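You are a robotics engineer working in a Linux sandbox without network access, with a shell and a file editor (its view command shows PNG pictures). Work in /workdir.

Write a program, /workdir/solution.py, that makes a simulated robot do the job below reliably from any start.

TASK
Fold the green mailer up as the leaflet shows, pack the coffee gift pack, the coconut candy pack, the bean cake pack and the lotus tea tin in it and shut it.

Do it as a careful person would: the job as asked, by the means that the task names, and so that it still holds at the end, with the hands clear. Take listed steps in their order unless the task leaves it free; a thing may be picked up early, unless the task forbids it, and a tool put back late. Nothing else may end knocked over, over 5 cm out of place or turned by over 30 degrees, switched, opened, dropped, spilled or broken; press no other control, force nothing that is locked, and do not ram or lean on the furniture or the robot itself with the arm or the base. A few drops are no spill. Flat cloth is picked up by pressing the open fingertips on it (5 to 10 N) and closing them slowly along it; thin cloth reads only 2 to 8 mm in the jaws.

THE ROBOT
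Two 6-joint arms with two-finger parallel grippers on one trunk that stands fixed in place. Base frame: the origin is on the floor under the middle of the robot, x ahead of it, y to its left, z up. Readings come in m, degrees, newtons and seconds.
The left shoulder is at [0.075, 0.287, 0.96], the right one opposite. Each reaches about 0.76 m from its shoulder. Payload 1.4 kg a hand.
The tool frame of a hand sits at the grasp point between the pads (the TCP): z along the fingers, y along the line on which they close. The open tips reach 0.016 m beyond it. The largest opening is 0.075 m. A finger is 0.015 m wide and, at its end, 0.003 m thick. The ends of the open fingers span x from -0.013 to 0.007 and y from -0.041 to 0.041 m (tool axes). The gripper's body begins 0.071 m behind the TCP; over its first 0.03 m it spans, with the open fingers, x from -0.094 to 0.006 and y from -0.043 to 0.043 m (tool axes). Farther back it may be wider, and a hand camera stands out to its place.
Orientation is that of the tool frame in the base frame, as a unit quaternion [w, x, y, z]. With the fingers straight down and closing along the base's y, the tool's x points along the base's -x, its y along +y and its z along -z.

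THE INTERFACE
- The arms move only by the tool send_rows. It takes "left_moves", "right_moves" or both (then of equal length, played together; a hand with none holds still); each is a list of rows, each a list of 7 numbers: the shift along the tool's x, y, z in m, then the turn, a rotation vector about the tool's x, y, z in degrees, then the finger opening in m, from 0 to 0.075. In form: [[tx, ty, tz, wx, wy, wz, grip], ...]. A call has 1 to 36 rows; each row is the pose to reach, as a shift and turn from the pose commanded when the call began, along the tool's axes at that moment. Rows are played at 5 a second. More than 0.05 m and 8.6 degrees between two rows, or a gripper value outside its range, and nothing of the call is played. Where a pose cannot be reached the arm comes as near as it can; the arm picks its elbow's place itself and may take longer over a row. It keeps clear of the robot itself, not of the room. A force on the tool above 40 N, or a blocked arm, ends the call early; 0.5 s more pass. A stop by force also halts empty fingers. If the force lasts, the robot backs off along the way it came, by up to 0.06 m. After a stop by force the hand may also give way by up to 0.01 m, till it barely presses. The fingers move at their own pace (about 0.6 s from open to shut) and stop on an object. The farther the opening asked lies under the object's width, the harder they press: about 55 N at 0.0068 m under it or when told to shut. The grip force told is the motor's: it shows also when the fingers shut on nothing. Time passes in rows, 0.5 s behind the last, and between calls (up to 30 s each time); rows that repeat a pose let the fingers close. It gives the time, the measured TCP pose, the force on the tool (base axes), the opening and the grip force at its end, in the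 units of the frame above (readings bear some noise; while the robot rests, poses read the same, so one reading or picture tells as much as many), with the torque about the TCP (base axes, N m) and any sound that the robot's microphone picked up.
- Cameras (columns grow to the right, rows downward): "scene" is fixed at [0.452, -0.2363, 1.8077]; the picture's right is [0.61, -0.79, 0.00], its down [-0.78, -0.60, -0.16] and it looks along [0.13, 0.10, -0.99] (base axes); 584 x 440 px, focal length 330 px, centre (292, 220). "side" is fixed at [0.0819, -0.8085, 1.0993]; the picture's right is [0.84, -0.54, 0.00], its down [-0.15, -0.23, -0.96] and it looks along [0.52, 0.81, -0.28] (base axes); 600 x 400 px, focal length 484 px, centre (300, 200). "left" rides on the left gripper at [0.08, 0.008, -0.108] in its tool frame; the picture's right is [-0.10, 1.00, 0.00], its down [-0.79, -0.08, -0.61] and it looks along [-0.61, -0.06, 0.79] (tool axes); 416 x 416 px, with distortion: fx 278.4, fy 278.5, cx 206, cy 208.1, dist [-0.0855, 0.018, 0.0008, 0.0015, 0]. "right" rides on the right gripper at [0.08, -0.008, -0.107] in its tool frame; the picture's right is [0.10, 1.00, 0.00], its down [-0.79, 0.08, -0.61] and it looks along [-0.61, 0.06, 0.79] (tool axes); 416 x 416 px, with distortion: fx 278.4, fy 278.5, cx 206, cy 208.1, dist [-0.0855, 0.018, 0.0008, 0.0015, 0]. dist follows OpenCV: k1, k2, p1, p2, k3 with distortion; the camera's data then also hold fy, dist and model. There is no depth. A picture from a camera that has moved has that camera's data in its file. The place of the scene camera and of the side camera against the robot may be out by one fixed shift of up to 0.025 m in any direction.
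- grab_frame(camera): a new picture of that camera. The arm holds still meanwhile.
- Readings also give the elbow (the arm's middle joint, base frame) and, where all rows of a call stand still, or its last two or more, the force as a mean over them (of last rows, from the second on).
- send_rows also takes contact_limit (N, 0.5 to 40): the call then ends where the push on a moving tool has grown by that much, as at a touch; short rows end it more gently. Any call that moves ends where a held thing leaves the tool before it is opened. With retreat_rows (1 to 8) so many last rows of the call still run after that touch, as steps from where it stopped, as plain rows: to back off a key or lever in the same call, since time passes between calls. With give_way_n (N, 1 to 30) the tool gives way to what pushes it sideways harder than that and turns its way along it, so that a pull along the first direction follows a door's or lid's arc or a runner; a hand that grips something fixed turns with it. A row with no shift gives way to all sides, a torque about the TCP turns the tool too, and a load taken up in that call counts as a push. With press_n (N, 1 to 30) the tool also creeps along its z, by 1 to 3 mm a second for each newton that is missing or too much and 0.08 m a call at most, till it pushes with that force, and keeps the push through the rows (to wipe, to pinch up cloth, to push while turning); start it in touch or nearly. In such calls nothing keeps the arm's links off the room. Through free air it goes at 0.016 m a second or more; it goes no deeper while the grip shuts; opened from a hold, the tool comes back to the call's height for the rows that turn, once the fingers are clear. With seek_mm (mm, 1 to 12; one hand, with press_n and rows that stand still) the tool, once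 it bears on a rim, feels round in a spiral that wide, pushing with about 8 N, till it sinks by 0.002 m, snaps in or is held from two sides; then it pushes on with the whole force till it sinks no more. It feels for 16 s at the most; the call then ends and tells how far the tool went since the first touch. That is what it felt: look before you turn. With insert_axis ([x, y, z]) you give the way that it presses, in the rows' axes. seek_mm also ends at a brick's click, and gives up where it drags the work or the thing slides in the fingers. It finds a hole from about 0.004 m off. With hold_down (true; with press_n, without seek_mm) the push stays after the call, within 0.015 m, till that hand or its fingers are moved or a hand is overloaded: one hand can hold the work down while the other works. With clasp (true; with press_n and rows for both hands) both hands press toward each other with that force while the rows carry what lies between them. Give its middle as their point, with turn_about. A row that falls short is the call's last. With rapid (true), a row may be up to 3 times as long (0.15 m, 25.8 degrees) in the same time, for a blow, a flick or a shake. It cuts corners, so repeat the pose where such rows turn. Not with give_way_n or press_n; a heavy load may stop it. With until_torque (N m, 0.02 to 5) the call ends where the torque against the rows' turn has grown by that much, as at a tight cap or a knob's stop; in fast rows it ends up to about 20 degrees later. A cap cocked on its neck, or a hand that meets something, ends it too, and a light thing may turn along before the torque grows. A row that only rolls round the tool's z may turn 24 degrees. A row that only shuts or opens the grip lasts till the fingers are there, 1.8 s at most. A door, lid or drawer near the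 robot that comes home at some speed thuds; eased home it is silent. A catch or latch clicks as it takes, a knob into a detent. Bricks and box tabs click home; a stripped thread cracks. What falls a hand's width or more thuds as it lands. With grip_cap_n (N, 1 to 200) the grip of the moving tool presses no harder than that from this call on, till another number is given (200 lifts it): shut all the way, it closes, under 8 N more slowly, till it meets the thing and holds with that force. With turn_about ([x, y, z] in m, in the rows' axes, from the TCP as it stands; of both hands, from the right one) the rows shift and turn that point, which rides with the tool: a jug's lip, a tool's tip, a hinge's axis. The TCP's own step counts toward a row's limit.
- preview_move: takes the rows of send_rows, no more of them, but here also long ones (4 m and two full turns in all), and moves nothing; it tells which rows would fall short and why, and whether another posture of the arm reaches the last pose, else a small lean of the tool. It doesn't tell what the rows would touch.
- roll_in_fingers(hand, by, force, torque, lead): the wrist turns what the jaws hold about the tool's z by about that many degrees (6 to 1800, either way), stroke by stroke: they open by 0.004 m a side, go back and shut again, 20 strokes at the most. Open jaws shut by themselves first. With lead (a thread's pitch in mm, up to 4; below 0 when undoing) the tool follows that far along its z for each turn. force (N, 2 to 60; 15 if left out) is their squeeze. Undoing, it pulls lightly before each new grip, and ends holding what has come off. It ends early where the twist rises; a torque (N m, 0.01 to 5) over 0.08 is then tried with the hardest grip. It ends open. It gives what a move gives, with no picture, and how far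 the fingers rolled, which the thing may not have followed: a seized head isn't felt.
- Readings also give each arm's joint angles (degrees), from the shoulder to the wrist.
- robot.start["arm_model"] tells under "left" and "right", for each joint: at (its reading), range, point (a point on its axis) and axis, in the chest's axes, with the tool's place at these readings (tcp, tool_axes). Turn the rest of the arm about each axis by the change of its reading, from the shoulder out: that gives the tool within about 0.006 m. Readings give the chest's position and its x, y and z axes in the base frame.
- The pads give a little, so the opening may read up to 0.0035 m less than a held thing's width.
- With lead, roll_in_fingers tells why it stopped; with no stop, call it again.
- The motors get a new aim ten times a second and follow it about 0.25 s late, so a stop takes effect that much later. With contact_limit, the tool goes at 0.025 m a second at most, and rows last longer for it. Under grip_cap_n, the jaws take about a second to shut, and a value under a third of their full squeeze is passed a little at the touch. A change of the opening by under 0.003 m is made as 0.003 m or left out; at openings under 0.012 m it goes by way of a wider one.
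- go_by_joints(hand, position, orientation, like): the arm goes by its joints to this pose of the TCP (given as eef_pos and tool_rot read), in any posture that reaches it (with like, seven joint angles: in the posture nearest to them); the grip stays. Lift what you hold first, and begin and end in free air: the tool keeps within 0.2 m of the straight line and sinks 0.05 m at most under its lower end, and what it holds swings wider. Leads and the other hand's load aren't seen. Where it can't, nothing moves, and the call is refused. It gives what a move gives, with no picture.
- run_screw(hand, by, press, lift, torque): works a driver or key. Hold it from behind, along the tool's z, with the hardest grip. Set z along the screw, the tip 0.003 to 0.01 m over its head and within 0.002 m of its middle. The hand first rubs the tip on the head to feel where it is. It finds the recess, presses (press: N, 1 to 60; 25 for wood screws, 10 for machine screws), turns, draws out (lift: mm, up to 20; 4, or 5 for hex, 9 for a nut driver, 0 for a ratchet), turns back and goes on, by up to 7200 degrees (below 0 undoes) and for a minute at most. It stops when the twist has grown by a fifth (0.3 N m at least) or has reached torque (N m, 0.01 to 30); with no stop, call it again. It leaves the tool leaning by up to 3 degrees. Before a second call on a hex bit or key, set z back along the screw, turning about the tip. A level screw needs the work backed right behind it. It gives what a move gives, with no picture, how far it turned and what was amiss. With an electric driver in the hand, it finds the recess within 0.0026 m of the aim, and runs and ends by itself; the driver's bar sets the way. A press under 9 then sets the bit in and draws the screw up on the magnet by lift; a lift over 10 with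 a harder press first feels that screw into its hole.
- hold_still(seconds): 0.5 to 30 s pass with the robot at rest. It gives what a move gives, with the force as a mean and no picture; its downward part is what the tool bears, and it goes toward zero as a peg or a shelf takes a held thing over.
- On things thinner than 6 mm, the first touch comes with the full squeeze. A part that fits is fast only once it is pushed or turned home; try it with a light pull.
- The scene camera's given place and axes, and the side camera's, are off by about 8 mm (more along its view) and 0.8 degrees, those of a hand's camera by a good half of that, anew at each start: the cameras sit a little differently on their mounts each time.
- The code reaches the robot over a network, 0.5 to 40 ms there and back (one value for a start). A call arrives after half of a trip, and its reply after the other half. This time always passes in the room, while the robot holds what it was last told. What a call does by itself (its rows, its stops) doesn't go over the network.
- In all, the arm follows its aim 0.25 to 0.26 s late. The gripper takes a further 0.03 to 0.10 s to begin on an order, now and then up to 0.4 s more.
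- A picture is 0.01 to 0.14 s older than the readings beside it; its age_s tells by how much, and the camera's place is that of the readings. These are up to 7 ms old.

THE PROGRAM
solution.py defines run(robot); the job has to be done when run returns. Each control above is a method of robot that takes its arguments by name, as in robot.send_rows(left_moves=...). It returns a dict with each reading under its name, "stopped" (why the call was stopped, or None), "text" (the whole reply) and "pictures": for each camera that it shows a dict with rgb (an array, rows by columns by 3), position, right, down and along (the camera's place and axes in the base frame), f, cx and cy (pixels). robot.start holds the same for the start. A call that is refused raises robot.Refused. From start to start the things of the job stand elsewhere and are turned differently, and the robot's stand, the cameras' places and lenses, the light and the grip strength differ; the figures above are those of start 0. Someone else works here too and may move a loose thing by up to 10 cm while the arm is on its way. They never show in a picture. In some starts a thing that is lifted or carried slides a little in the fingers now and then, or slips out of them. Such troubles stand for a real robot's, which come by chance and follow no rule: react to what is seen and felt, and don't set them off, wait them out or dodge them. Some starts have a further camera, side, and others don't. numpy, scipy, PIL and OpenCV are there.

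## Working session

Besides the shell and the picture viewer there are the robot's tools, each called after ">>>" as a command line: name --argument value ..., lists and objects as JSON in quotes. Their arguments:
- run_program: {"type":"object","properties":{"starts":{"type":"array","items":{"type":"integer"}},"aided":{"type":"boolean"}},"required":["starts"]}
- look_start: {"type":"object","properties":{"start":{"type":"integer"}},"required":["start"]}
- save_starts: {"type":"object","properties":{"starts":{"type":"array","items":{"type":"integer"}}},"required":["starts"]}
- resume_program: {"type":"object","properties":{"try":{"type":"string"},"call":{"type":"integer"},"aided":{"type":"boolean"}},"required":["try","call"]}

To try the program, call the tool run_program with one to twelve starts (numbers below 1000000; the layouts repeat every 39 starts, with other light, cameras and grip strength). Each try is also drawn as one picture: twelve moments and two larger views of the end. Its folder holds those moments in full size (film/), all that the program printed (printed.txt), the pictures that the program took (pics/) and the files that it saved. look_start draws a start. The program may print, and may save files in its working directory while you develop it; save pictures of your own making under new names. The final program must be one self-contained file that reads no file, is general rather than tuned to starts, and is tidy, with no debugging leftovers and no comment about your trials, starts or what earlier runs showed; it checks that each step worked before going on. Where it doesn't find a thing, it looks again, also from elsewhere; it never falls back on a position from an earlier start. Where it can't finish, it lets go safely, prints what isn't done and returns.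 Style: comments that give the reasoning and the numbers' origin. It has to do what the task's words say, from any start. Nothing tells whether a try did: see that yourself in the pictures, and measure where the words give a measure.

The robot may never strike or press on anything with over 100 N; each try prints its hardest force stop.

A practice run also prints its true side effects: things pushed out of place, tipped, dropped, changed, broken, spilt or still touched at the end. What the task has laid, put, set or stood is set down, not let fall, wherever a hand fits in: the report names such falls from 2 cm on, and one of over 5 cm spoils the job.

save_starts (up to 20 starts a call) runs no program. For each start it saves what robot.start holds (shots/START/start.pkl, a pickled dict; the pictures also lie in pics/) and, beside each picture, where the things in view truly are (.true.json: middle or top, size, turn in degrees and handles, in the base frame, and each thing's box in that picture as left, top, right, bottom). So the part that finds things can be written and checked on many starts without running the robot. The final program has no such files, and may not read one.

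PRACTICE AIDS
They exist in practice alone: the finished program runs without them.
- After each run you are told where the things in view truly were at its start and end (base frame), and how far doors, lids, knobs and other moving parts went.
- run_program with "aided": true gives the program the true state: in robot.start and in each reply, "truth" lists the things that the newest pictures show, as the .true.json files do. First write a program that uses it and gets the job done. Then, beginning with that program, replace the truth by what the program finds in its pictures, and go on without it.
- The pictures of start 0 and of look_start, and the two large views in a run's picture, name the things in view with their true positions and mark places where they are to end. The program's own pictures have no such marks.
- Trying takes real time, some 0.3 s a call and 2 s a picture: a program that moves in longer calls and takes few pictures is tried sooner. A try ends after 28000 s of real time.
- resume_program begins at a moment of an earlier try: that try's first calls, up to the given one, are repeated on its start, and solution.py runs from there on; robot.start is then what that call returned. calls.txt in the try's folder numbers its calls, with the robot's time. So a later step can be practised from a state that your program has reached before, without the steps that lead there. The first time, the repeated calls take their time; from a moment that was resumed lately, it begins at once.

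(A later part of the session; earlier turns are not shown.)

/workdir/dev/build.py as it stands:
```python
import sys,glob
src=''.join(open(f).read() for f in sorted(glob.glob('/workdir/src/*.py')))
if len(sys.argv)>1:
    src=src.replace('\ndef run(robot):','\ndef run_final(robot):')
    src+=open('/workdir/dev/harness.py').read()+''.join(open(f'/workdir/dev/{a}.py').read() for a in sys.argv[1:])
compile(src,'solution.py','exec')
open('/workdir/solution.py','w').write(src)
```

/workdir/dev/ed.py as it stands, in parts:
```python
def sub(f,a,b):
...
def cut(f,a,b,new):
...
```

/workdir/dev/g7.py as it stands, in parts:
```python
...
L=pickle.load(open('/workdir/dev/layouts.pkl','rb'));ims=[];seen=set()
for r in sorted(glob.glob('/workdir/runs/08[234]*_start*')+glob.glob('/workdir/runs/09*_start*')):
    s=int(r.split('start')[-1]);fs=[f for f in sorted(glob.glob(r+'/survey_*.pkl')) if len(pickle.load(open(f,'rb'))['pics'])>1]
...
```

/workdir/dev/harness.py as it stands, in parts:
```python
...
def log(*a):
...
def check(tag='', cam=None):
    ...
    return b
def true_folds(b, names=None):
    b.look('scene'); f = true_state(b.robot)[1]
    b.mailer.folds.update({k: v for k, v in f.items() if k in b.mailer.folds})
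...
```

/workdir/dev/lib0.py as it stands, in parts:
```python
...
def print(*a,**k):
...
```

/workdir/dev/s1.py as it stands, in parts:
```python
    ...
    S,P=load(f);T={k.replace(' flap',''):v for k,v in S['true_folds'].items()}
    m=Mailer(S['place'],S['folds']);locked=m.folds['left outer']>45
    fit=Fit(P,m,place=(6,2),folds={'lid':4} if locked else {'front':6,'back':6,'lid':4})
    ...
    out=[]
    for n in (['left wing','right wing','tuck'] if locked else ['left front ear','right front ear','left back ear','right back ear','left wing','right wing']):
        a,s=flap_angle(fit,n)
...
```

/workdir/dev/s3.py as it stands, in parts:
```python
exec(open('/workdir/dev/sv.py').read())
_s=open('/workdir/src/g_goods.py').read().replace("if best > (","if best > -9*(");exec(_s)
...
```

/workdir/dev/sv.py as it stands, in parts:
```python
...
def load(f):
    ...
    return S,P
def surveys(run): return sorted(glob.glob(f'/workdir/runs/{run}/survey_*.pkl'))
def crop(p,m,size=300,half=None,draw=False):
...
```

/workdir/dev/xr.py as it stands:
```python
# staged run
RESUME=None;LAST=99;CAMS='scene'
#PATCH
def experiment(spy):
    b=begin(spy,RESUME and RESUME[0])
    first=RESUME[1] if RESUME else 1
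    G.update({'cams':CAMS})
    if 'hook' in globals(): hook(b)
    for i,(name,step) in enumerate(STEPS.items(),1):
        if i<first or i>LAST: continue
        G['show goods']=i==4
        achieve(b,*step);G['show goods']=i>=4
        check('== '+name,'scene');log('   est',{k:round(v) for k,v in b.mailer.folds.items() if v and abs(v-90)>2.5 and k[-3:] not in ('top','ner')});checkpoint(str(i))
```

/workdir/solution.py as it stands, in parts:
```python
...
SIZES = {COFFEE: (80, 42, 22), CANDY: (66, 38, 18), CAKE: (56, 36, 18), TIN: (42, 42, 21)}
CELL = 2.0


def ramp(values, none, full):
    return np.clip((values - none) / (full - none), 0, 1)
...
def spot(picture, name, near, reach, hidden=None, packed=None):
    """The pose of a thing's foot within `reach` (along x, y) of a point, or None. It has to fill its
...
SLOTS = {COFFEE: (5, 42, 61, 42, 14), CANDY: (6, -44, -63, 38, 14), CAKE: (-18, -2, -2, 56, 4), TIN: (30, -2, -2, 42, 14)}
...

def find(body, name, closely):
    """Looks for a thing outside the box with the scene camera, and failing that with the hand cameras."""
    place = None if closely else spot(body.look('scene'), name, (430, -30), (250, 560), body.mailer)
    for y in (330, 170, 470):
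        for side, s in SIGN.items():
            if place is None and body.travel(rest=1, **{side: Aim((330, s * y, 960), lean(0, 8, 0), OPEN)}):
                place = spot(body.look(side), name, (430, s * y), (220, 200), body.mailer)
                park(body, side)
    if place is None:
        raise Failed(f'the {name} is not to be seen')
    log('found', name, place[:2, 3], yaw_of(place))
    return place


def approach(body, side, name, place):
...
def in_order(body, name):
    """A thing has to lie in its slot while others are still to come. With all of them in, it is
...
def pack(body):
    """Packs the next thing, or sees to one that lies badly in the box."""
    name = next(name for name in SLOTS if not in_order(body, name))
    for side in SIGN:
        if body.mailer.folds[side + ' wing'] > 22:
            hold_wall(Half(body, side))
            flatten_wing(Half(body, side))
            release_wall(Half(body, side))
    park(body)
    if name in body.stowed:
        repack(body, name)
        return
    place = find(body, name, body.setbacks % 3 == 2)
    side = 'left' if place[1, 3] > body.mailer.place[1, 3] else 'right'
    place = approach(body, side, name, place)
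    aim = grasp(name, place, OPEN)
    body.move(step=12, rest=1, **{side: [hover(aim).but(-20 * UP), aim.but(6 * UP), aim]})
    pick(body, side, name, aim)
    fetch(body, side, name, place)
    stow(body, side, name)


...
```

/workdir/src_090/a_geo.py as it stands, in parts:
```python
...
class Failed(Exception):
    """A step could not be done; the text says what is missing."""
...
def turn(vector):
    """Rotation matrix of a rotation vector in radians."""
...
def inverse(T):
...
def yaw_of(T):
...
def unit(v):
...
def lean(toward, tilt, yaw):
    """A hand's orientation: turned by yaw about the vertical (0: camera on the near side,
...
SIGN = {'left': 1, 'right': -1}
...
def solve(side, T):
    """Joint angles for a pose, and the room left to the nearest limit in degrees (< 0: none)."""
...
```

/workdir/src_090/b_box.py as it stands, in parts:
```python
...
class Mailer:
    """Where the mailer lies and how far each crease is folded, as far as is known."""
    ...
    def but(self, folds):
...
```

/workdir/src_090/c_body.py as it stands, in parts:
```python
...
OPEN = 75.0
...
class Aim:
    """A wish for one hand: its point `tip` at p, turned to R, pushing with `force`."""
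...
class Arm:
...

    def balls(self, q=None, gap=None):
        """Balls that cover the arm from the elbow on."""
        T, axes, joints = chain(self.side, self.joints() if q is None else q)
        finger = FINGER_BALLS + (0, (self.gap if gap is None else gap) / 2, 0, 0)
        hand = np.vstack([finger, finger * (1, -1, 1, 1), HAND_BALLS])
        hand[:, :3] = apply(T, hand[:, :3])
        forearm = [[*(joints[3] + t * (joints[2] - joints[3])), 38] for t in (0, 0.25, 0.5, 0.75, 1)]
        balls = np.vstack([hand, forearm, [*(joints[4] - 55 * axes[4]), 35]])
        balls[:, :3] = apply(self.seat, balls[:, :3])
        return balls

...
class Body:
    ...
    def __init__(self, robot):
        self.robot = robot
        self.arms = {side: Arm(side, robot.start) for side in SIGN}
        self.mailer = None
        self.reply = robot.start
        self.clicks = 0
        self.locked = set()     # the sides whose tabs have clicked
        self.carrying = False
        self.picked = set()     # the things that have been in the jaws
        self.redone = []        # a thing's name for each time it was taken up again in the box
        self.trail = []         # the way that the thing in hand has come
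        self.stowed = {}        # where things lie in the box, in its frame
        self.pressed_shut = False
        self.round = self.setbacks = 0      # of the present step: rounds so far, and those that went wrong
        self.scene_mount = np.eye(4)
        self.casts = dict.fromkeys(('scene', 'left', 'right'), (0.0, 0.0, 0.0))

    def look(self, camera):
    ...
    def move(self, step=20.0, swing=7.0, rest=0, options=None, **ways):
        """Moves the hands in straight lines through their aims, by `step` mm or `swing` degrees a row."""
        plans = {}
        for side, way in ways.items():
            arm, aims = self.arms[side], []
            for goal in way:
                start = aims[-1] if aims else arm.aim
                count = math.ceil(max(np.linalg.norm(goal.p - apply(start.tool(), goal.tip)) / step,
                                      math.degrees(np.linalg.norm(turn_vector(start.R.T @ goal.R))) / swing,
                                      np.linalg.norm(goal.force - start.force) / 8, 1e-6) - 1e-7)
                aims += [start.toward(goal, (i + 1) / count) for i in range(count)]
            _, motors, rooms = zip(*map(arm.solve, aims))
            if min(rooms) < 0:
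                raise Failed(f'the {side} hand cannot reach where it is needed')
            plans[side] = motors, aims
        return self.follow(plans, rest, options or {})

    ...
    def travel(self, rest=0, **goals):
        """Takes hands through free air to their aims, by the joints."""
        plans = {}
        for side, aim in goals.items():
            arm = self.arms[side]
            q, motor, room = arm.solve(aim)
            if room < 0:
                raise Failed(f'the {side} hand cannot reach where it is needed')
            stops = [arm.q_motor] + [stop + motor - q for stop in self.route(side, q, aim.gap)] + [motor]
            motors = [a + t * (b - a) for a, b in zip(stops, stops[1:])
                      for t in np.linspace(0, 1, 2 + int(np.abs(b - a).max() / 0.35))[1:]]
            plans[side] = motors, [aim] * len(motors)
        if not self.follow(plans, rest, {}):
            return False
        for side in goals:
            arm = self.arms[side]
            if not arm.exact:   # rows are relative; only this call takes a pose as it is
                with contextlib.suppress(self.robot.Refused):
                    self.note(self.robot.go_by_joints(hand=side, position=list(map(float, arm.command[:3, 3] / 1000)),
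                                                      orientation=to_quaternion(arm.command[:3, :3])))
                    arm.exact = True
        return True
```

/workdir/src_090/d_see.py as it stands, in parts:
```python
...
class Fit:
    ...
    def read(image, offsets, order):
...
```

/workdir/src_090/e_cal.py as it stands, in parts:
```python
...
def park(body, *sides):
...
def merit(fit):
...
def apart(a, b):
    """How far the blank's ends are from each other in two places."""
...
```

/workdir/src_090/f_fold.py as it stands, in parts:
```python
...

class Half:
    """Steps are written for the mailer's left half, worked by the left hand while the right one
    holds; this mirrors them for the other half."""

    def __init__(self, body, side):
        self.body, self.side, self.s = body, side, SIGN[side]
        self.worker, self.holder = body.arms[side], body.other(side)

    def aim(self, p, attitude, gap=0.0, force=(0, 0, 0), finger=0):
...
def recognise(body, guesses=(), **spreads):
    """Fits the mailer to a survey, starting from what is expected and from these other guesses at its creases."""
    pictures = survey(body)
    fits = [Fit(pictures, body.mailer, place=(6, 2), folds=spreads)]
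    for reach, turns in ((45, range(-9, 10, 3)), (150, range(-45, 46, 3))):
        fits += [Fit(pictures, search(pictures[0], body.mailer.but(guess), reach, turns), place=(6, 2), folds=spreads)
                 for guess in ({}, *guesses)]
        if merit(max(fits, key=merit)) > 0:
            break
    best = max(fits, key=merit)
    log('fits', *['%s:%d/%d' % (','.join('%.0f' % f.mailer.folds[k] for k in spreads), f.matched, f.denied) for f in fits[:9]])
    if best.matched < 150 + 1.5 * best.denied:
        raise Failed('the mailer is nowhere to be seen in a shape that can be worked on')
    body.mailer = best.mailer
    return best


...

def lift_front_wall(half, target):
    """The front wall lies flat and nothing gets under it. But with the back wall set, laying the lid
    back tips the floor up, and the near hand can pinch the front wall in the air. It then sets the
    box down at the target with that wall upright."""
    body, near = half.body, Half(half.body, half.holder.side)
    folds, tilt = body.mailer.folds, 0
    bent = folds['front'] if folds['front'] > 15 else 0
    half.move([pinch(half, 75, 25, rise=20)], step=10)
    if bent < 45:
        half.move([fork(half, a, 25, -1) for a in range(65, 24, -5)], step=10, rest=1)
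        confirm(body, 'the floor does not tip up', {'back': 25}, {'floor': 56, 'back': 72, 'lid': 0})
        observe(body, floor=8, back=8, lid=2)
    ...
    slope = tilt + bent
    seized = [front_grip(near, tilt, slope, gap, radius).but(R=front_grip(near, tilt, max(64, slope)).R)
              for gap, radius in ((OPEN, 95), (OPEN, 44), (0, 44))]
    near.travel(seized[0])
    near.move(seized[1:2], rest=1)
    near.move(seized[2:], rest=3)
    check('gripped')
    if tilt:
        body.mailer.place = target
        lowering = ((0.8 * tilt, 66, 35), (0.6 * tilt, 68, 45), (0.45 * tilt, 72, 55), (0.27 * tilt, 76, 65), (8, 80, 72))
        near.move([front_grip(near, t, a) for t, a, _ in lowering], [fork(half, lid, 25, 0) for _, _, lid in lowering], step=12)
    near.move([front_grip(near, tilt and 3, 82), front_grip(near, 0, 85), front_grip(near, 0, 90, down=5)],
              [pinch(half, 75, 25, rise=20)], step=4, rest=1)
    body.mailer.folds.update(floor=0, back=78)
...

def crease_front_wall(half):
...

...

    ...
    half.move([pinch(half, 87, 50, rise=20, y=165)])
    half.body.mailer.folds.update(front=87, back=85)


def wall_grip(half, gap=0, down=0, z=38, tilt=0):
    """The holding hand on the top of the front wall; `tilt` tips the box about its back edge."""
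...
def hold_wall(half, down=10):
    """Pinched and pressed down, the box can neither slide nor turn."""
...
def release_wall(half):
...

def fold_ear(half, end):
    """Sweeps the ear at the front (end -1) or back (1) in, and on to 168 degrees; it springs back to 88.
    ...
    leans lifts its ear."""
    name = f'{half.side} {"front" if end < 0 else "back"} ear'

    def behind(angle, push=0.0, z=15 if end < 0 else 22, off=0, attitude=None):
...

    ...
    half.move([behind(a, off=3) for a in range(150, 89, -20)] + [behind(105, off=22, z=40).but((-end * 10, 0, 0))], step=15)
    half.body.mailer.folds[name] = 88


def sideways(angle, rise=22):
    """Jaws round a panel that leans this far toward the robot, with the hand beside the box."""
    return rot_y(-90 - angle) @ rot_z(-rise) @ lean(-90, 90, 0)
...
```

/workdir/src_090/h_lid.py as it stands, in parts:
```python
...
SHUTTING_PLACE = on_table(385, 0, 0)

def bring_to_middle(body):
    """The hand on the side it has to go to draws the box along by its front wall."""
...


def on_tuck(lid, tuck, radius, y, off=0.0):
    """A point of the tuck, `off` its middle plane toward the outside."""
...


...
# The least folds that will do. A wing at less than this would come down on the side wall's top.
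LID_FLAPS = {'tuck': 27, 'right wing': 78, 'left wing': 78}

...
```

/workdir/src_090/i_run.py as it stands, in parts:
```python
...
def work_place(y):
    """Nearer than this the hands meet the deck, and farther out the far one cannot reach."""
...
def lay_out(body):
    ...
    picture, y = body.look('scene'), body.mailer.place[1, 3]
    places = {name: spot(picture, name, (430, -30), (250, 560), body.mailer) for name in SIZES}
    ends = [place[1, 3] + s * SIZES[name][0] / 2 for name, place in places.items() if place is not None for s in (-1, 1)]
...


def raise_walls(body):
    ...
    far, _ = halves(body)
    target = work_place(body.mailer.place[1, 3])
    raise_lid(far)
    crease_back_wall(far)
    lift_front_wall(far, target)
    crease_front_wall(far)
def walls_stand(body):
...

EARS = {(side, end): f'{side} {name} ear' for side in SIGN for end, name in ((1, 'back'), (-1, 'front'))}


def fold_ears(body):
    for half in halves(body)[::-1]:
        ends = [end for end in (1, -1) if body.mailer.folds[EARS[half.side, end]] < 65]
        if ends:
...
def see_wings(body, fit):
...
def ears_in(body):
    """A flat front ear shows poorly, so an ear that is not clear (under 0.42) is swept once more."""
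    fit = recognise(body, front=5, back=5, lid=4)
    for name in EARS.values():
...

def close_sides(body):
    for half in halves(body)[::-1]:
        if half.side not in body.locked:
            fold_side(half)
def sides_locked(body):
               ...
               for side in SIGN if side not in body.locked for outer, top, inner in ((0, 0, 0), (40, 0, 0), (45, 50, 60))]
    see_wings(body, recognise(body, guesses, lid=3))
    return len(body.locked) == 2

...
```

```bash
cd /workdir; cp -r src src_091; python3 - <<'E'
exec(open('/workdir/dev/ed.py').read())
# reach tolerance
sub(C,'''    def balls(self, q=None, gap=None):''','''    def eased(self, aim):
        """The aim, with the hand leant about its fingertip by up to 16 degrees if it is out of reach otherwise."""
        for _ in range(17):
            room = self.solve(aim)[2]
            if room >= 0:
                return aim
            gains = [self.solve(aim.but(R=turn(0.01 * axis) @ aim.R))[2] - room for axis in np.eye(3)]
            aim = aim.but(R=turn(math.radians(1) * unit(gains)) @ aim.R)
        raise Failed(f'the {self.side} hand cannot reach where it is needed')

    def balls(self, q=None, gap=None):''')
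sub(C,'''            _, motors, rooms = zip(*map(arm.solve, aims))
            if min(rooms) < 0:
                raise Failed(f'the {side} hand cannot reach where it is needed')
            plans[side] = motors, aims
''','''            aims = list(map(arm.eased, aims))
            plans[side] = [arm.solve(aim)[1] for aim in aims], aims
''')
sub(C,'''            q, motor, room = arm.solve(aim)
            if room < 0:
                raise Failed(f'the {side} hand cannot reach where it is needed')
''','''            aim = arm.eased(aim)
            q, motor, _ = arm.solve(aim)
''')
sub(C,'''        self.mailer = None
''','''        self.mailer = None
        self.station = None     # the place where it is worked on
''')
# expected states
sub(F,'''    half.body.mailer.folds.update(front=87, back=85)
''','''    # Pressed on the side flaps, the ears have kept a slight bend outward.
    half.body.mailer.folds.update({name: -5 if end > 0 else -12 for (_, end), name in EARS.items()}, front=85, back=84)
''')
sub(I,'''EARS = {(side, end): f'{side} {name} ear' for side in SIGN for end, name in ((1, 'back'), (-1, 'front'))}


''','')
sub(F,'''class Half:''','''EARS = {(side, end): f'{side} {name} ear' for side in SIGN for end, name in ((1, 'back'), (-1, 'front'))}


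class Half:''')
sub(F,'''    name = f'{half.side} {"front" if end < 0 else "back"} ear'
''','''    name = EARS[half.side, end]
''')
sub(F,'''    half.body.mailer.folds[name] = 88

''','''    half.body.mailer.folds[name] = 88
    if end > 0:     # the stroke has leant the back wall outward
        half.body.mailer.folds.update(back=72, lid=0)

''')
sub(F,'''    best = max(fits, key=merit)
    log('fits\'''','''    best = max(fits, key=merit)
    if merit(fits[0]) > 0.9 * merit(best):      # a surprise needs clear evidence
        best = fits[0]
    log('fits\'''')
sub(I,"fit = recognise(body, front=5, back=5, lid=4)","fit = recognise(body, [{'back': back, 'lid': 0} for back in (62, 84)], front=5, back=5, lid=4)")
sub(I,'''    see_wings(body, recognise(body, guesses, lid=3))
''','''    if not body.locked:
        guesses += [{'floor': 0, 'back': back, 'lid': 0} for back in (62, 72, 84)]
    see_wings(body, recognise(body, guesses, lid=3))
''')
# recentre
cut(H,'def bring_to_middle(body):','def on_tuck','')
sub(F,'''def fold_ear(half, end):''','''def slide_box(body, place, slack=22):
    """Draws the box by its front wall to this place if it is farther off, with the hand on the side it has to go to."""
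    for _ in range(3):
        off = inverse(place) @ body.mailer.place
        if np.abs(off[:2, 3]).max() < slack and abs(yaw_of(off)) < slack / 3:
            return
        half = Half(body, 'left' if off[1, 3] > 0 else 'right')
        hold_wall(half, 0)
        body.mailer.place = place
        half.move(hold=[wall_grip(half)], step=12, swing=3, rest=1)
        release_wall(half)
        recognise(body, lid=3)
        check('middle')
    raise Failed('the box does not slide to where it can be worked on')


def fold_ear(half, end):''')
s=open(H).read().replace('bring_to_middle(body)','slide_box(body, SHUTTING_PLACE, 14)');open(H,'w').write(s)
sub(I,'''    target = work_place(body.mailer.place[1, 3])
''','''    body.station = work_place(body.mailer.place[1, 3])
''')
sub(I,"lift_front_wall(far, target)","lift_front_wall(far)")
sub(F,"def lift_front_wall(half, target):","def lift_front_wall(half):")
sub(F,"box down at the target with","box down at its station with")
sub(F,"body.mailer.place = target\n        lowering","body.mailer.place = body.station\n        lowering")
sub(I,'''def fold_ears(body):
''','''def fold_ears(body):
    slide_box(body, body.station)
''')
sub(I,'''def close_sides(body):
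''','''def close_sides(body):
    slide_box(body, body.station)
''')
sub(G,'''    name = next(name for name in SLOTS if not in_order(body, name))
''','''    name = next(name for name in SLOTS if not in_order(body, name))
    slide_box(body, body.station, 30)
''')
E
cat dev/ed.py; cat dev/go.py; grep -n "rest" dev/*.py | grep -i pickle | head
```

```text
def sub(f,a,b):
    s=open(f).read();assert s.count(a)==1,(f,s.count(a),a[:60]);open(f,'w').write(s.replace(a,b))
def cut(f,a,b,new):
    s=open(f).read();i=s.index(a);j=s.index(b,i) if b else len(s);open(f,'w').write(s[:i]+new+s[j:])
A,B,C,D,E,F,G,H,I=['/workdir/src/'+n+'.py' for n in 'a_geo b_box c_body d_see e_cal f_fold g_goods h_lid i_run'.split()]
# go.py [run stage] [LAST=n] : builds solution.py for a staged run; with run+stage resumes after that stage's checkpoint
import sys,glob,pickle,subprocess,re
a=[x for x in sys.argv[1:] if '=' not in x];patch=[x for x in sys.argv[1:] if '=' in x]
if a:
    d=glob.glob(f'/workdir/runs/{a[0]}')[0];f=f'{d}/state_{a[1]}.pkl'
    patch.append(f'RESUME={(f,int(a[1])+1)!r}');print('resume',d.split('/')[-1],'call',pickle.load(open(f,'rb'))['n'])
subprocess.run(['python3','/workdir/dev/build.py','xr'],check=True)
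import os
if os.environ.get('HOOK'): patch.append(open('/workdir/dev/'+os.environ['HOOK']+'.py').read())
s=open('/workdir/solution.py').read().replace('#PATCH','\n'.join(patch));open('/workdir/solution.py','w').write(s)
dev/g5.py:19:    casts=pickle.load(open(st[0],'rb'))['rest']['casts'];count={}
dev/g6.py:15:    try: casts=pickle.load(open(sorted(st)[0],'rb'))['rest']['casts']
```

```bash
cd /workdir; python3 - <<'E'
exec(open('/workdir/dev/ed.py').read())
cut(G,'def find(body, name, closely):',"    if place is None:\n        raise Failed(f'the {name} is not to be seen')",'''def find(body, name, closely):
    """Looks for a thing outside the box with the scene camera, and failing that with the hand cameras.
    The scene camera looks again each time, since a parked arm may have hidden the thing."""
    def from_above():
        return None if closely else spot(body.look('scene'), name, *WORK_AREA, body.mailer)

    place = from_above()
    for (x, y), (side, s) in itertools.product(((250, 350), (360, 200), (360, 460)), SIGN.items()):
        if place is None and body.travel(rest=1, **{side: Aim((x, s * y, 960), lean(0, 8, 0), OPEN)}):
            place = spot(body.look(side), name, (x + 100, s * y), (220, 200), body.mailer)
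            if place is None:
                place = from_above()
            park(body, side)
''')
sub(G,'CELL = 2.0\n','CELL = 2.0\n# The middle of the table top that the arms can work on, and its half extents.\nWORK_AREA = (430, -30), (250, 560)\n')
sub(I,"spot(picture, name, (430, -30), (250, 560), body.mailer)","spot(picture, name, *WORK_AREA, body.mailer)")
E
grep -n "rest\b\|'rest'" dev/xr.py | head -20; python3 - <<'E'
import pickle,numpy as np
L=pickle.load(open('/workdir/dev/layouts.pkl','rb'))
P=np.array([L[s][n][:2] for s in range(39) for n in L[s] if 'pack' in n or 'tin' in n])
print(P.min(0),P.max(0))
E
```

```text
[ 258. -478.] [574. 416.]
```

```bash
cd /workdir; cat > dev/s5.py <<'E'
exec(open('/workdir/dev/sv.py').read())
from multiprocessing import Pool
class B: pass
def one(r):
    global survey,log
    cv2.setNumThreads(1);log=lambda *a:None
    fs=sorted(glob.glob(r+'/survey_*.pkl'),key=lambda f:int(f.split('_')[-1][:-4]));out=[r[-11:].replace('start','')]
    for f in fs[:3]:
        S,P=load(f);t=S['true_folds'];b=B();b.mailer=Mailer(S['place'],S['folds']);b.round=0;b.locked=set();survey=lambda body:P
        if abs(S['folds']['left outer'])>1 or len(P)<3: continue
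        if S['folds']['left back ear']<60:
            b.mailer.folds.update({n:-5 if e>0 else -12 for (_,e),n in EARS.items()},front=85,back=84)
            ok=walls_stand(b);keys=['front','back','lid']
        else:
            b.mailer.folds.update(back=72,lid=0);ok=ears_in(b);keys=['back','lid','left wing','right wing']+list(EARS.values())
        out.append('%s '%ok+' '.join('%.0f'%(b.mailer.folds[k]-t.get(k,0)) for k in keys)+' d%.0f'%apart(b.mailer.place,S['true']))
    return ' | '.join(out)
print('\n'.join(Pool(4).map(one,sorted(glob.glob('/workdir/runs/09*_start*')))))
E
python3 dev/s5.py
```

```text
090_40 | True 2 2 -1 d1 | True 1 -0 1 -0 1 -3 -1 -1 d0
090_42 | True 2 2 -2 d4 | True 1 -1 -2 -0 1 3 1 5 d2
090_44 | True 3 1 -1 d8 | True 0 -0 -0 0 2 -1 0 1 d7
090_45 | True 4 2 -2 d5 | True 0 -0 0 0 1 -0 1 -0 d4
090_47 | True 8 1 -1 d1 | True 0 -0 0 -0 2 -1 2 3 d4
090_51 | True 1 1 -1 d2 | True 1 -1 -0 0 -0 2 3 6 d6
091_21 | True 1 2 -1 d3 | True 1 -0 -1 -0 -0 -1 -1 -1 d3
091_22 | True 3 2 -2 d2 | True 0 0 -0 0 1 -1 1 0 d3
091_48 | True 3 1 -1 d4 | True 0 -1 3 -0 2 -1 -0 -1 d5
091_49 | True 2 2 -2 d3 | True 1 -1 -0 -0 3 0 -0 3 d2
091_50 | True 8 1 -1 d2 | True 1 -0 0 -0 2 -3 2 2 d1
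091_52 | True 3 2 -2 d2 | True 1 -1 -1 -0 1 -3 2 2 d2
091_54 | True 2 2 -2 d6 | True 0 0 0 -0 1 -0 1 -0 d7
091_55 | True 2 1 -1 d3 | True 1 -2 3 d1 | True 1 -1 -1 -0 1 -0 -1 -1 d1
091_58 | True 2 2 -2 d2 | True -0 1 1 -0 4 -0 2 -1 d2
```

```bash
cd /workdir; cat src/*.py | grep -oE "^(def|class) \w+" | sort | uniq -d; python3 dev/go.py; python3 -c "
import ast;ast.parse(open('/workdir/solution.py').read())"
```

```text
(no output)
```

>>> run_program --starts '[50,55,24,25,30,31,32,34,35,37,38]' --aided true

```text
start 50: the program ran to its end; ended at 802 s after 488 calls; force stops 0; side effects: none; picture: runs/092_start50/film.png
truly, at the start (base frame, m): green mailer middle [0.313, -0.11, 0.721], turned -98.0 degrees; coffee gift pack middle [0.26, 0.202, 0.731], turned -83.0 degrees; green mailer inside top [0.316, -0.11, 0.723], turned -98.0 degrees; coconut candy pack middle [0.274, -0.424, 0.729], turned -76.0 degrees; bean cake pack middle [0.386, 0.17, 0.729], turned -97.0 degrees; lotus tea tin middle [0.377, -0.438, 0.73], turned -4.0 degrees; green mailer left front ear middle [0.247, 0.026, 0.721], turned to -0.0 degrees (shut 90.0, open 0.0); green mailer left outer wall middle [0.332, 0.022, 0.721], turned to -0.0 degrees (shut 90.0, open 0.0); green mailer left wall top middle [0.336, 0.054, 0.721], turned to 0.0 degrees (shut 90.0, open 0.0); green mailer right outer wall middle [0.293, -0.241, 0.721], turned to -0.0 degrees (shut 90.0, open 0.0); green mailer right wall top middle [0.289, -0.273, 0.721], turned to 0.0 degrees (shut 90.0, open 0.0); green mailer front wall middle [0.228, -0.097, 0.721], turned to 0.0 degrees (shut 90.0, open 0.0); green mailer left inner wall middle [0.341, 0.085, 0.721], turned to 0.0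 degrees (shut 90.0, open 0.0); green mailer right inner wall middle [0.284, -0.304, 0.721], turned to 0.0 degrees (shut 90.0, open 0.0); green mailer right back ear middle [0.378, -0.245, 0.721], turned to 0.0 degrees (shut 90.0, open 0.0); green mailer right front ear middle [0.211, -0.221, 0.721], turned to -0.0 degrees (shut 90.0, open 0.0)
truly, at the end (base frame, m): green mailer middle [0.366, 0.001, 0.721], turned -92.0 degrees; coffee gift pack middle [0.38, 0.061, 0.734], turned -9.0 degrees; green mailer inside top [0.37, 0.001, 0.723], turned -92.0 degrees; coconut candy pack middle [0.37, -0.065, 0.732], turned 2.0 degrees; bean cake pack middle [0.352, 0.001, 0.732], turned -92.0 degrees; lotus tea tin middle [0.392, -0.005, 0.733], turned -19.0 degrees; green mailer left wall top middle [0.37, 0.101, 0.78], turned to 84.1 degrees (shut 90.0, open 0.0); green mailer right wall top middle [0.363, -0.099, 0.78], turned to 83.5 degrees (shut 90.0, open 0.0); green mailer left front ear middle [0.338, 0.102, 0.75], turned to 89.5 degrees (shut 90.0, open 0.0); green mailer right front ear middle [0.331, -0.098, 0.75], turned to 89.5 degrees (shut 90.0, open 0.0); green mailer left lid wing middle [0.37, 0.093, 0.756], turned to 89.6 degrees (shut 90.0, open 0.0); green mailer left outer wall middle [0.37, 0.105, 0.751], turned to 89.5 degrees (shut 90.0, open 0.0); green mailer right lid wing middle [0.363, -0.091, 0.756], turned to 89.0 degrees (shut 90.0, open 0.0); green mailer left inner wall middle [0.37, 0.097, 0.752], turned to 95.1 degrees (shut 90.0, open 0.0); green mailer right outer wall middle [0.362, -0.102, 0.751], turned to 89.6 degrees (shut 90.0, open 0.0); green mailer right inner wall middle [0.363, -0.095, 0.752], turned to 95.7 degrees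 (shut 90.0, open 0.0)
truly, parts that move: green mailer left front ear turns from 90 (shut) to 0 (open) degrees: -0 at the start, -11.7 to 168.5 on the way, 89.5 at the end; green mailer left outer wall turns from 90 (shut) to 0 (open) degrees: -0 at the start, -0 to 90.5 on the way, 89.5 at the end; green mailer left wall top turns from 90 (shut) to 0 (open) degrees: 0 at the start, 0 to 98.2 on the way, 84.1 at the end; green mailer right outer wall turns from 90 (shut) to 0 (open) degrees: -0 at the start, -0 to 90.6 on the way, 89.6 at the end; green mailer right wall top turns from 90 (shut) to 0 (open) degrees: 0 at the start, -0.1 to 98 on the way, 83.5 at the end; green mailer front wall turns from 90 (shut) to 0 (open) degrees: 0 at the start, 0 to 149.9 on the way, 89.1 at the end; green mailer left inner wall turns from 90 (shut) to 0 (open) degrees: 0 at the start, 0 to 117.3 on the way, 95.1 at the end; green mailer right inner wall turns from 90 (shut) to 0 (open) degrees: 0 at the start, -0.1 to 119.4 on the way, 95.7 at the end
Setback: the lotus tea tin slipped out of the fingers.

start 55: the program ran to its end; ended at 761 s after 464 calls; force stops 0; side effects: none; picture: runs/092_start55/film.png
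truly, at the start (base frame, m): green mailer middle [0.448, -0.095, 0.721], turned -105.0 degrees; coffee gift pack middle [0.451, 0.262, 0.731], turned -125.0 degrees; green mailer inside top [0.451, -0.096, 0.723], turned -105.0 degrees; coconut candy pack middle [0.439, -0.404, 0.729], turned -112.0 degrees; bean cake pack middle [0.563, 0.231, 0.729], turned -81.0 degrees; lotus tea tin middle [0.549, -0.389, 0.73], turned 12.0 degrees; green mailer left front ear middle [0.4, 0.048, 0.721], turned to -0.0 degrees (shut 90.0, open 0.0); green mailer left wall top middle [0.491, 0.064, 0.721], turned to 0.0 degrees (shut 90.0, open 0.0); green mailer left outer wall middle [0.483, 0.033, 0.721], turned to -0.0 degrees (shut 90.0, open 0.0); green mailer left inner wall middle [0.5, 0.095, 0.721], turned to 0.0 degrees (shut 90.0, open 0.0); green mailer front wall middle [0.365, -0.072, 0.721], turned to 0.0 degrees (shut 90.0, open 0.0); green mailer right front ear middle [0.333, -0.193, 0.721], turned to -0.0 degrees (shut 90.0, open 0.0); green mailer right outer wall middle [0.412, -0.222, 0.721], turned to -0.0 degrees (shut 90.0, open 0.0); green mailer right wall top middle [0.404, -0.254, 0.721], turned to 0.0 degrees (shut 90.0, open 0.0); green mailer right inner wall middle [0.395, -0.284, 0.721], turned to 0.0 degrees (shut 90.0, open 0.0); green mailer left back ear middle [0.562, 0.003, 0.721], turned to 0.0 degrees (shut 90.0, open 0.0)
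truly, at the end (base frame, m): green mailer middle [0.39, 0.003, 0.721], turned -91.0 degrees; coffee gift pack middle [0.4, 0.064, 0.734], turned 173.0 degrees; green mailer inside top [0.394, 0.003, 0.723], turned -91.0 degrees; coconut candy pack middle [0.392, -0.062, 0.732], turned -179.0 degrees; bean cake pack middle [0.369, 0.0, 0.732], turned -90.0 degrees; lotus tea tin middle [0.415, -0.001, 0.733], turned 13.0 degrees; green mailer left wall top middle [0.391, 0.103, 0.78], turned to 82.3 degrees (shut 90.0, open 0.0); green mailer right wall top middle [0.389, -0.097, 0.78], turned to 84.3 degrees (shut 90.0, open 0.0); green mailer left front ear middle [0.359, 0.103, 0.75], turned to 89.5 degrees (shut 90.0, open 0.0); green mailer right front ear middle [0.357, -0.097, 0.75], turned to 89.5 degrees (shut 90.0, open 0.0); green mailer left lid wing middle [0.391, 0.095, 0.756], turned to 89.0 degrees (shut 90.0, open 0.0); green mailer right lid wing middle [0.389, -0.09, 0.756], turned to 89.0 degrees (shut 90.0, open 0.0); green mailer left outer wall middle [0.391, 0.106, 0.751], turned to 89.6 degrees (shut 90.0, open 0.0); green mailer left inner wall middle [0.391, 0.099, 0.752], turned to 96.9 degrees (shut 90.0, open 0.0); green mailer right outer wall middle [0.389, -0.101, 0.751], turned to 89.5 degrees (shut 90.0, open 0.0); green mailer right inner wall middle [0.389, -0.094, 0.752], turned to 95.0 degrees (shut 90.0, open 0.0)
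truly, parts that move: green mailer left front ear turns from 90 (shut) to 0 (open) degrees: -0 at the start, -11.1 to 168.3 on the way, 89.5 at the end; green mailer left wall top turns from 90 (shut) to 0 (open) degrees: 0 at the start, 0 to 98.6 on the way, 82.3 at the end; green mailer left outer wall turns from 90 (shut) to 0 (open) degrees: -0 at the start, -0 to 90.6 on the way, 89.6 at the end; green mailer left inner wall turns from 90 (shut) to 0 (open) degrees: 0 at the start, 0 to 113.8 on the way, 96.9 at the end; green mailer front wall turns from 90 (shut) to 0 (open) degrees: 0 at the start, 0 to 149.2 on the way, 89.1 at the end; green mailer right front ear turns from 90 (shut) to 0 (open) degrees: -0 at the start, -27.4 to 169 on the way, 89.5 at the end; green mailer right outer wall turns from 90 (shut) to 0 (open) degrees: -0 at the start, -0 to 90.6 on the way, 89.5 at the end; green mailer right wall top turns from 90 (shut) to 0 (open) degrees: 0 at the start, -0.1 to 97.7 on the way, 84.3 at the end

start 24: the program ran to its end; ended at 910 s after 557 calls; force stops 0; side effects: none; picture: runs/092_start24/film.png
truly, at the start (base frame, m): green mailer middle [0.33, -0.082, 0.721], turned -100.0 degrees; coffee gift pack middle [0.31, 0.231, 0.731], turned -118.0 degrees; green mailer inside top [0.334, -0.083, 0.723], turned -100.0 degrees; coconut candy pack middle [0.33, -0.425, 0.729], turned -96.0 degrees; bean cake pack middle [0.441, 0.267, 0.729], turned -97.0 degrees; lotus tea tin middle [0.458, -0.377, 0.73], turned 15.0 degrees; green mailer left wall top middle [0.359, 0.08, 0.721], turned to 0.0 degrees (shut 90.0, open 0.0); green mailer left outer wall middle [0.354, 0.048, 0.721], turned to -0.0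 degrees (shut 90.0, open 0.0); green mailer left front ear middle [0.269, 0.056, 0.721], turned to -0.0 degrees (shut 90.0, open 0.0); green mailer left inner wall middle [0.365, 0.112, 0.721], turned to 0.0 degrees (shut 90.0, open 0.0); green mailer left back ear middle [0.435, 0.026, 0.721], turned to 0.0 degrees (shut 90.0, open 0.0); green mailer front wall middle [0.246, -0.066, 0.721], turned to 0.0 degrees (shut 90.0, open 0.0); green mailer right inner wall middle [0.294, -0.275, 0.721], turned to 0.0 degrees (shut 90.0, open 0.0); green mailer right wall top middle [0.3, -0.244, 0.721], turned to 0.0 degrees (shut 90.0, open 0.0); green mailer right back ear middle [0.39, -0.22, 0.721], turned to 0.0 degrees (shut 90.0, open 0.0); green mailer right outer wall middle [0.306, -0.212, 0.721], turned to -0.0 degrees (shut 90.0, open 0.0)
truly, at the end (base frame, m): green mailer middle [0.374, 0.003, 0.721], turned -92.0 degrees; coffee gift pack middle [0.386, 0.064, 0.734], turned 172.0 degrees; green mailer inside top [0.378, 0.002, 0.723], turned -92.0 degrees; coconut candy pack middle [0.382, -0.063, 0.732], turned 3.0 degrees; bean cake pack middle [0.357, 0.001, 0.732], turned -92.0 degrees; lotus tea tin middle [0.399, -0.003, 0.733], turned 11.0 degrees; green mailer right wall top middle [0.37, -0.098, 0.78], turned to 81.4 degrees (shut 90.0, open 0.0); green mailer left wall top middle [0.377, 0.103, 0.78], turned to 81.2 degrees (shut 90.0, open 0.0); green mailer left front ear middle [0.345, 0.104, 0.75], turned to 89.5 degrees (shut 90.0, open 0.0); green mailer right front ear middle [0.338, -0.096, 0.75], turned to 89.5 degrees (shut 90.0, open 0.0); green mailer right lid wing middle [0.371, -0.089, 0.756], turned to 91.4 degrees (shut 90.0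, open 0.0); green mailer right outer wall middle [0.37, -0.101, 0.751], turned to 89.6 degrees (shut 90.0, open 0.0); green mailer left lid wing middle [0.377, 0.095, 0.756], turned to 89.7 degrees (shut 90.0, open 0.0); green mailer right inner wall middle [0.37, -0.094, 0.752], turned to 97.8 degrees (shut 90.0, open 0.0); green mailer left outer wall middle [0.377, 0.106, 0.751], turned to 89.6 degrees (shut 90.0, open 0.0); green mailer left inner wall middle [0.377, 0.099, 0.752], turned to 98.1 degrees (shut 90.0, open 0.0)
truly, parts that move: green mailer left wall top turns from 90 (shut) to 0 (open) degrees: 0 at the start, 0 to 99.2 on the way, 81.2 at the end; green mailer left outer wall turns from 90 (shut) to 0 (open) degrees: -0 at the start, -0 to 90.5 on the way, 89.6 at the end; green mailer left front ear turns from 90 (shut) to 0 (open) degrees: -0 at the start, -11.9 to 169.2 on the way, 89.5 at the end; green mailer left inner wall turns from 90 (shut) to 0 (open) degrees: 0 at the start, 0 to 116.1 on the way, 98.1 at the end; green mailer left back ear turns from 90 (shut) to 0 (open) degrees: 0 at the start, -19.8 to 161 on the way, 89.5 at the end; green mailer front wall turns from 90 (shut) to 0 (open) degrees: 0 at the start, 0 to 149.9 on the way, 89.1 at the end; green mailer right inner wall turns from 90 (shut) to 0 (open) degrees: 0 at the start, 0 to 110.8 on the way, 97.8 at the end; green mailer right wall top turns from 90 (shut) to 0 (open) degrees: 0 at the start, 0 to 97.8 on the way, 81.4 at the end
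Setback: the coconut candy pack slipped out of the fingers.

start 25: the program ran to its end; ended at 910 s after 545 calls; force stops 0; side effects: none; picture: runs/092_start25/film.png
truly, at the start (base frame, m): green mailer middle [0.361, -0.042, 0.721], turned -90.0 degrees; coffee gift pack middle [0.338, 0.303, 0.731], turned -105.0 degrees; green mailer inside top [0.365, -0.042, 0.723], turned -90.0 degrees; coconut candy pack middle [0.315, -0.357, 0.729], turned -117.0 degrees; bean cake pack middle [0.455, 0.288, 0.729], turned -66.0 degrees; lotus tea tin middle [0.456, -0.33, 0.73], turned 25.0 degrees; green mailer left front ear middle [0.277, 0.083, 0.721], turned to -0.0 degrees (shut 90.0, open 0.0); green mailer left outer wall middle [0.361, 0.091, 0.721], turned to -0.0 degrees (shut 90.0, open 0.0); green mailer front wall middle [0.275, -0.042, 0.721], turned to 0.0 degrees (shut 90.0, open 0.0); green mailer left wall top middle [0.361, 0.123, 0.721], turned to 0.0 degrees (shut 90.0, open 0.0); green mailer left inner wall middle [0.361, 0.155, 0.721], turned to 0.0 degrees (shut 90.0, open 0.0); green mailer right front ear middle [0.277, -0.166, 0.721], turned to -0.0 degrees (shut 90.0, open 0.0); green mailer right outer wall middle [0.361, -0.174, 0.721], turned to -0.0 degrees (shut 90.0, open 0.0); green mailer right wall top middle [0.361, -0.206, 0.721], turned to 0.0 degrees (shut 90.0, open 0.0); green mailer right inner wall middle [0.361, -0.238, 0.721], turned to 0.0 degrees (shut 90.0, open 0.0); green mailer left back ear middle [0.445, 0.083, 0.721], turned to 0.0 degrees (shut 90.0, open 0.0)
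truly, at the end (base frame, m): green mailer middle [0.389, 0.006, 0.721], turned -91.0 degrees; coffee gift pack middle [0.399, 0.066, 0.734], turned 174.0 degrees; green mailer inside top [0.393, 0.006, 0.723], turned -91.0 degrees; coconut candy pack middle [0.393, -0.059, 0.732], turned -178.0 degrees; bean cake pack middle [0.369, 0.004, 0.732], turned -89.0 degrees; lotus tea tin middle [0.414, 0.001, 0.733], turned 24.0 degrees; green mailer right wall top middle [0.388, -0.094, 0.78], turned to 86.3 degrees (shut 90.0, open 0.0); green mailer left wall top middle [0.391, 0.106, 0.78], turned to 80.7 degrees (shut 90.0, open 0.0); green mailer right front ear middle [0.356, -0.094, 0.75], turned to 89.5 degrees (shut 90.0, open 0.0); green mailer left front ear middle [0.359, 0.106, 0.75], turned to 89.5 degrees (shut 90.0, open 0.0); green mailer right lid wing middle [0.388, -0.087, 0.756], turned to 89.0 degrees (shut 90.0, open 0.0); green mailer left lid wing middle [0.391, 0.098, 0.756], turned to 89.0 degrees (shut 90.0, open 0.0); green mailer right outer wall middle [0.388, -0.098, 0.751], turned to 89.5 degrees (shut 90.0, open 0.0); green mailer right inner wall middle [0.388, -0.091, 0.751], turned to 93.0 degrees (shut 90.0, open 0.0); green mailer left outer wall middle [0.391, 0.109, 0.751], turned to 89.6 degrees (shut 90.0, open 0.0); green mailer left inner wall middle [0.391, 0.102, 0.752], turned to 98.5 degrees (shut 90.0, open 0.0)
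truly, parts that move: green mailer left front ear turns from 90 (shut) to 0 (open) degrees: -0 at the start, -10.8 to 168.2 on the way, 89.5 at the end; green mailer left outer wall turns from 90 (shut) to 0 (open) degrees: -0 at the start, -0 to 90.5 on the way, 89.6 at the end; green mailer front wall turns from 90 (shut) to 0 (open) degrees: 0 at the start, 0 to 149.3 on the way, 89.1 at the end; green mailer left wall top turns from 90 (shut) to 0 (open) degrees: 0 at the start, 0 to 98.2 on the way, 80.7 at the end; green mailer left inner wall turns from 90 (shut) to 0 (open) degrees: 0 at the start, 0 to 106.4 on the way, 98.5 at the end; green mailer right front ear turns from 90 (shut) to 0 (open) degrees: -0 at the start, -27.5 to 168.4 on the way, 89.5 at the end; green mailer right outer wall turns from 90 (shut) to 0 (open) degrees: -0 at the start, -0 to 90.6 on the way, 89.5 at the end; green mailer right wall top turns from 90 (shut) to 0 (open) degrees: 0 at the start, 0 to 97.9 on the way, 86.3 at the end
Setback: the bean cake pack is not where it was seen.
Setback: the bean cake pack is not where it was seen.

start 30: the program ran to its end; ended at 1188 s after 777 calls; force stops 0; side effects: none; picture: runs/092_start30/film.png
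truly, at the start (base frame, m): green mailer middle [0.322, 0.068, 0.721], turned -74.0 degrees; coffee gift pack middle [0.28, 0.34, 0.731], turned -86.0 degrees; green mailer inside top [0.326, 0.069, 0.723], turned -74.0 degrees; coconut candy pack middle [0.301, -0.31, 0.729], turned -105.0 degrees; bean cake pack middle [0.401, 0.324, 0.729], turned -66.0 degrees; lotus tea tin middle [0.387, -0.326, 0.73], turned -6.0 degrees; green mailer right outer wall middle [0.358, -0.059, 0.721], turned to -0.0 degrees (shut 90.0, open 0.0); green mailer right wall top middle [0.367, -0.09, 0.721], turned to 0.0 degrees (shut 90.0, open 0.0); green mailer right front ear middle [0.275, -0.075, 0.721], turned to -0.0 degrees (shut 90.0, open 0.0); green mailer right inner wall middle [0.376, -0.121, 0.721], turned to 0.0 degrees (shut 90.0, open 0.0); green mailer right back ear middle [0.437, -0.029, 0.721], turned to 0.0 degrees (shut 90.0, open 0.0); green mailer front wall middle [0.24, 0.045, 0.721], turned to 0.0 degrees (shut 90.0, open 0.0); green mailer back wall middle [0.404, 0.092, 0.721], turned to -0.0 degrees (shut 90.0, open 0.0); green mailer right lid wing middle [0.517, 0.006, 0.721], turned to 0.0 degrees (shut 90.0, open 0.0); green mailer left outer wall middle [0.286, 0.196, 0.721], turned to -0.0 degrees (shut 90.0, open 0.0); green mailer left wall top middle [0.277, 0.227, 0.721], turned to 0.0 degrees (shut 90.0, open 0.0)
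truly, at the end (base frame, m): green mailer middle [0.409, 0.01, 0.721], turned -91.0 degrees; coffee gift pack middle [0.209, 0.332, 0.731], turned -89.0 degrees; green mailer inside top [0.413, 0.01, 0.723], turned -91.0 degrees; coconut candy pack middle [0.301, -0.31, 0.729], turned -105.0 degrees; bean cake pack middle [0.401, 0.324, 0.729], turned -66.0 degrees; lotus tea tin middle [0.387, -0.326, 0.73], turned -6.0 degrees; green mailer tuck flap middle [0.471, 0.008, 0.915], turned to -0.9 degrees (shut 90.0, open 0.0); green mailer lid middle [0.468, 0.008, 0.834], turned to -1.1 degrees (shut 90.0, open 0.0); green mailer left lid wing middle [0.471, 0.122, 0.835], turned to -0.0 degrees (shut 90.0, open 0.0); green mailer left wall top middle [0.412, 0.11, 0.78], turned to 81.3 degrees (shut 90.0, open 0.0); green mailer left inner wall middle [0.411, 0.106, 0.752], turned to 98.0 degrees (shut 90.0, open 0.0); green mailer left front ear middle [0.379, 0.111, 0.75], turned to 89.5 degrees (shut 90.0, open 0.0); green mailer left outer wall middle [0.412, 0.113, 0.751], turned to 89.6 degrees (shut 90.0, open 0.0); green mailer front wall middle [0.352, 0.011, 0.75], turned to 89.0 degrees (shut 90.0, open 0.0); green mailer left back ear middle [0.444, 0.109, 0.75], turned to 89.5 degrees (shut 90.0, open 0.0); green mailer right lid wing middle [0.466, -0.105, 0.835], turned to -2.1 degrees (shut 90.0, open 0.0)
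truly, parts that move: green mailer right outer wall turns from 90 (shut) to 0 (open) degrees: -0 at the start, -0 to 90.4 on the way, 89.5 at the end; green mailer right wall top turns from 90 (shut) to 0 (open) degrees: 0 at the start, 0 to 98.3 on the way, 85.2 at the end; green mailer right front ear turns from 90 (shut) to 0 (open) degrees: -0 at the start, -10.8 to 168.7 on the way, 89.5 at the end; green mailer right inner wall turns from 90 (shut) to 0 (open) degrees: 0 at the start, 0 to 119.4 on the way, 94.1 at the end; green mailer right back ear turns from 90 (shut) to 0 (open) degrees: 0 at the start, -20.4 to 164.1 on the way, 89.5 at the end; green mailer front wall turns from 90 (shut) to 0 (open) degrees: 0 at the start, 0 to 149.1 on the way, 89 at the end; green mailer back wall turns from 90 (shut) to 0 (open) degrees: -0 at the start, -0 to 145.4 on the way, 89.1 at the end; green mailer right lid wing turns from 90 (shut) to 0 (open) degrees: 0 at the start, -14.3 to 34 on the way, -2.1 at the end
Setback: the jaws missed the coffee gift pack.
Setback: the jaws missed the coffee gift pack.
Setback: the coffee gift pack is not where it was seen.
Setback: the jaws missed the coffee gift pack.
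Setback: the jaws missed the coffee gift pack.
Setback: the coffee gift pack is not where it was seen.
Setback: the jaws missed the coffee gift pack.
Setback: the jaws missed the coffee gift pack.
Setback: the coffee gift pack is not where it was seen.
Setback: the jaws missed the coffee gift pack.
Setback: the jaws missed the coffee gift pack.
Setback: the coffee gift pack is not where it was seen.
Setback: the jaws missed the coffee gift pack.
Setback: the jaws missed the coffee gift pack.
Setback: the coffee gift pack is not where it was seen.
Setback: the jaws missed the coffee gift pack.
Setback: the jaws missed the coffee gift pack.
Setback: the coffee gift pack is not where it was seen.
Setback: the jaws missed the coffee gift pack.
Setback: the jaws missed the coffee gift pack.

start 31: the program ran to its end; ended at 833 s after 492 calls; force stops 0; side effects: none; picture: runs/092_start31/film.png
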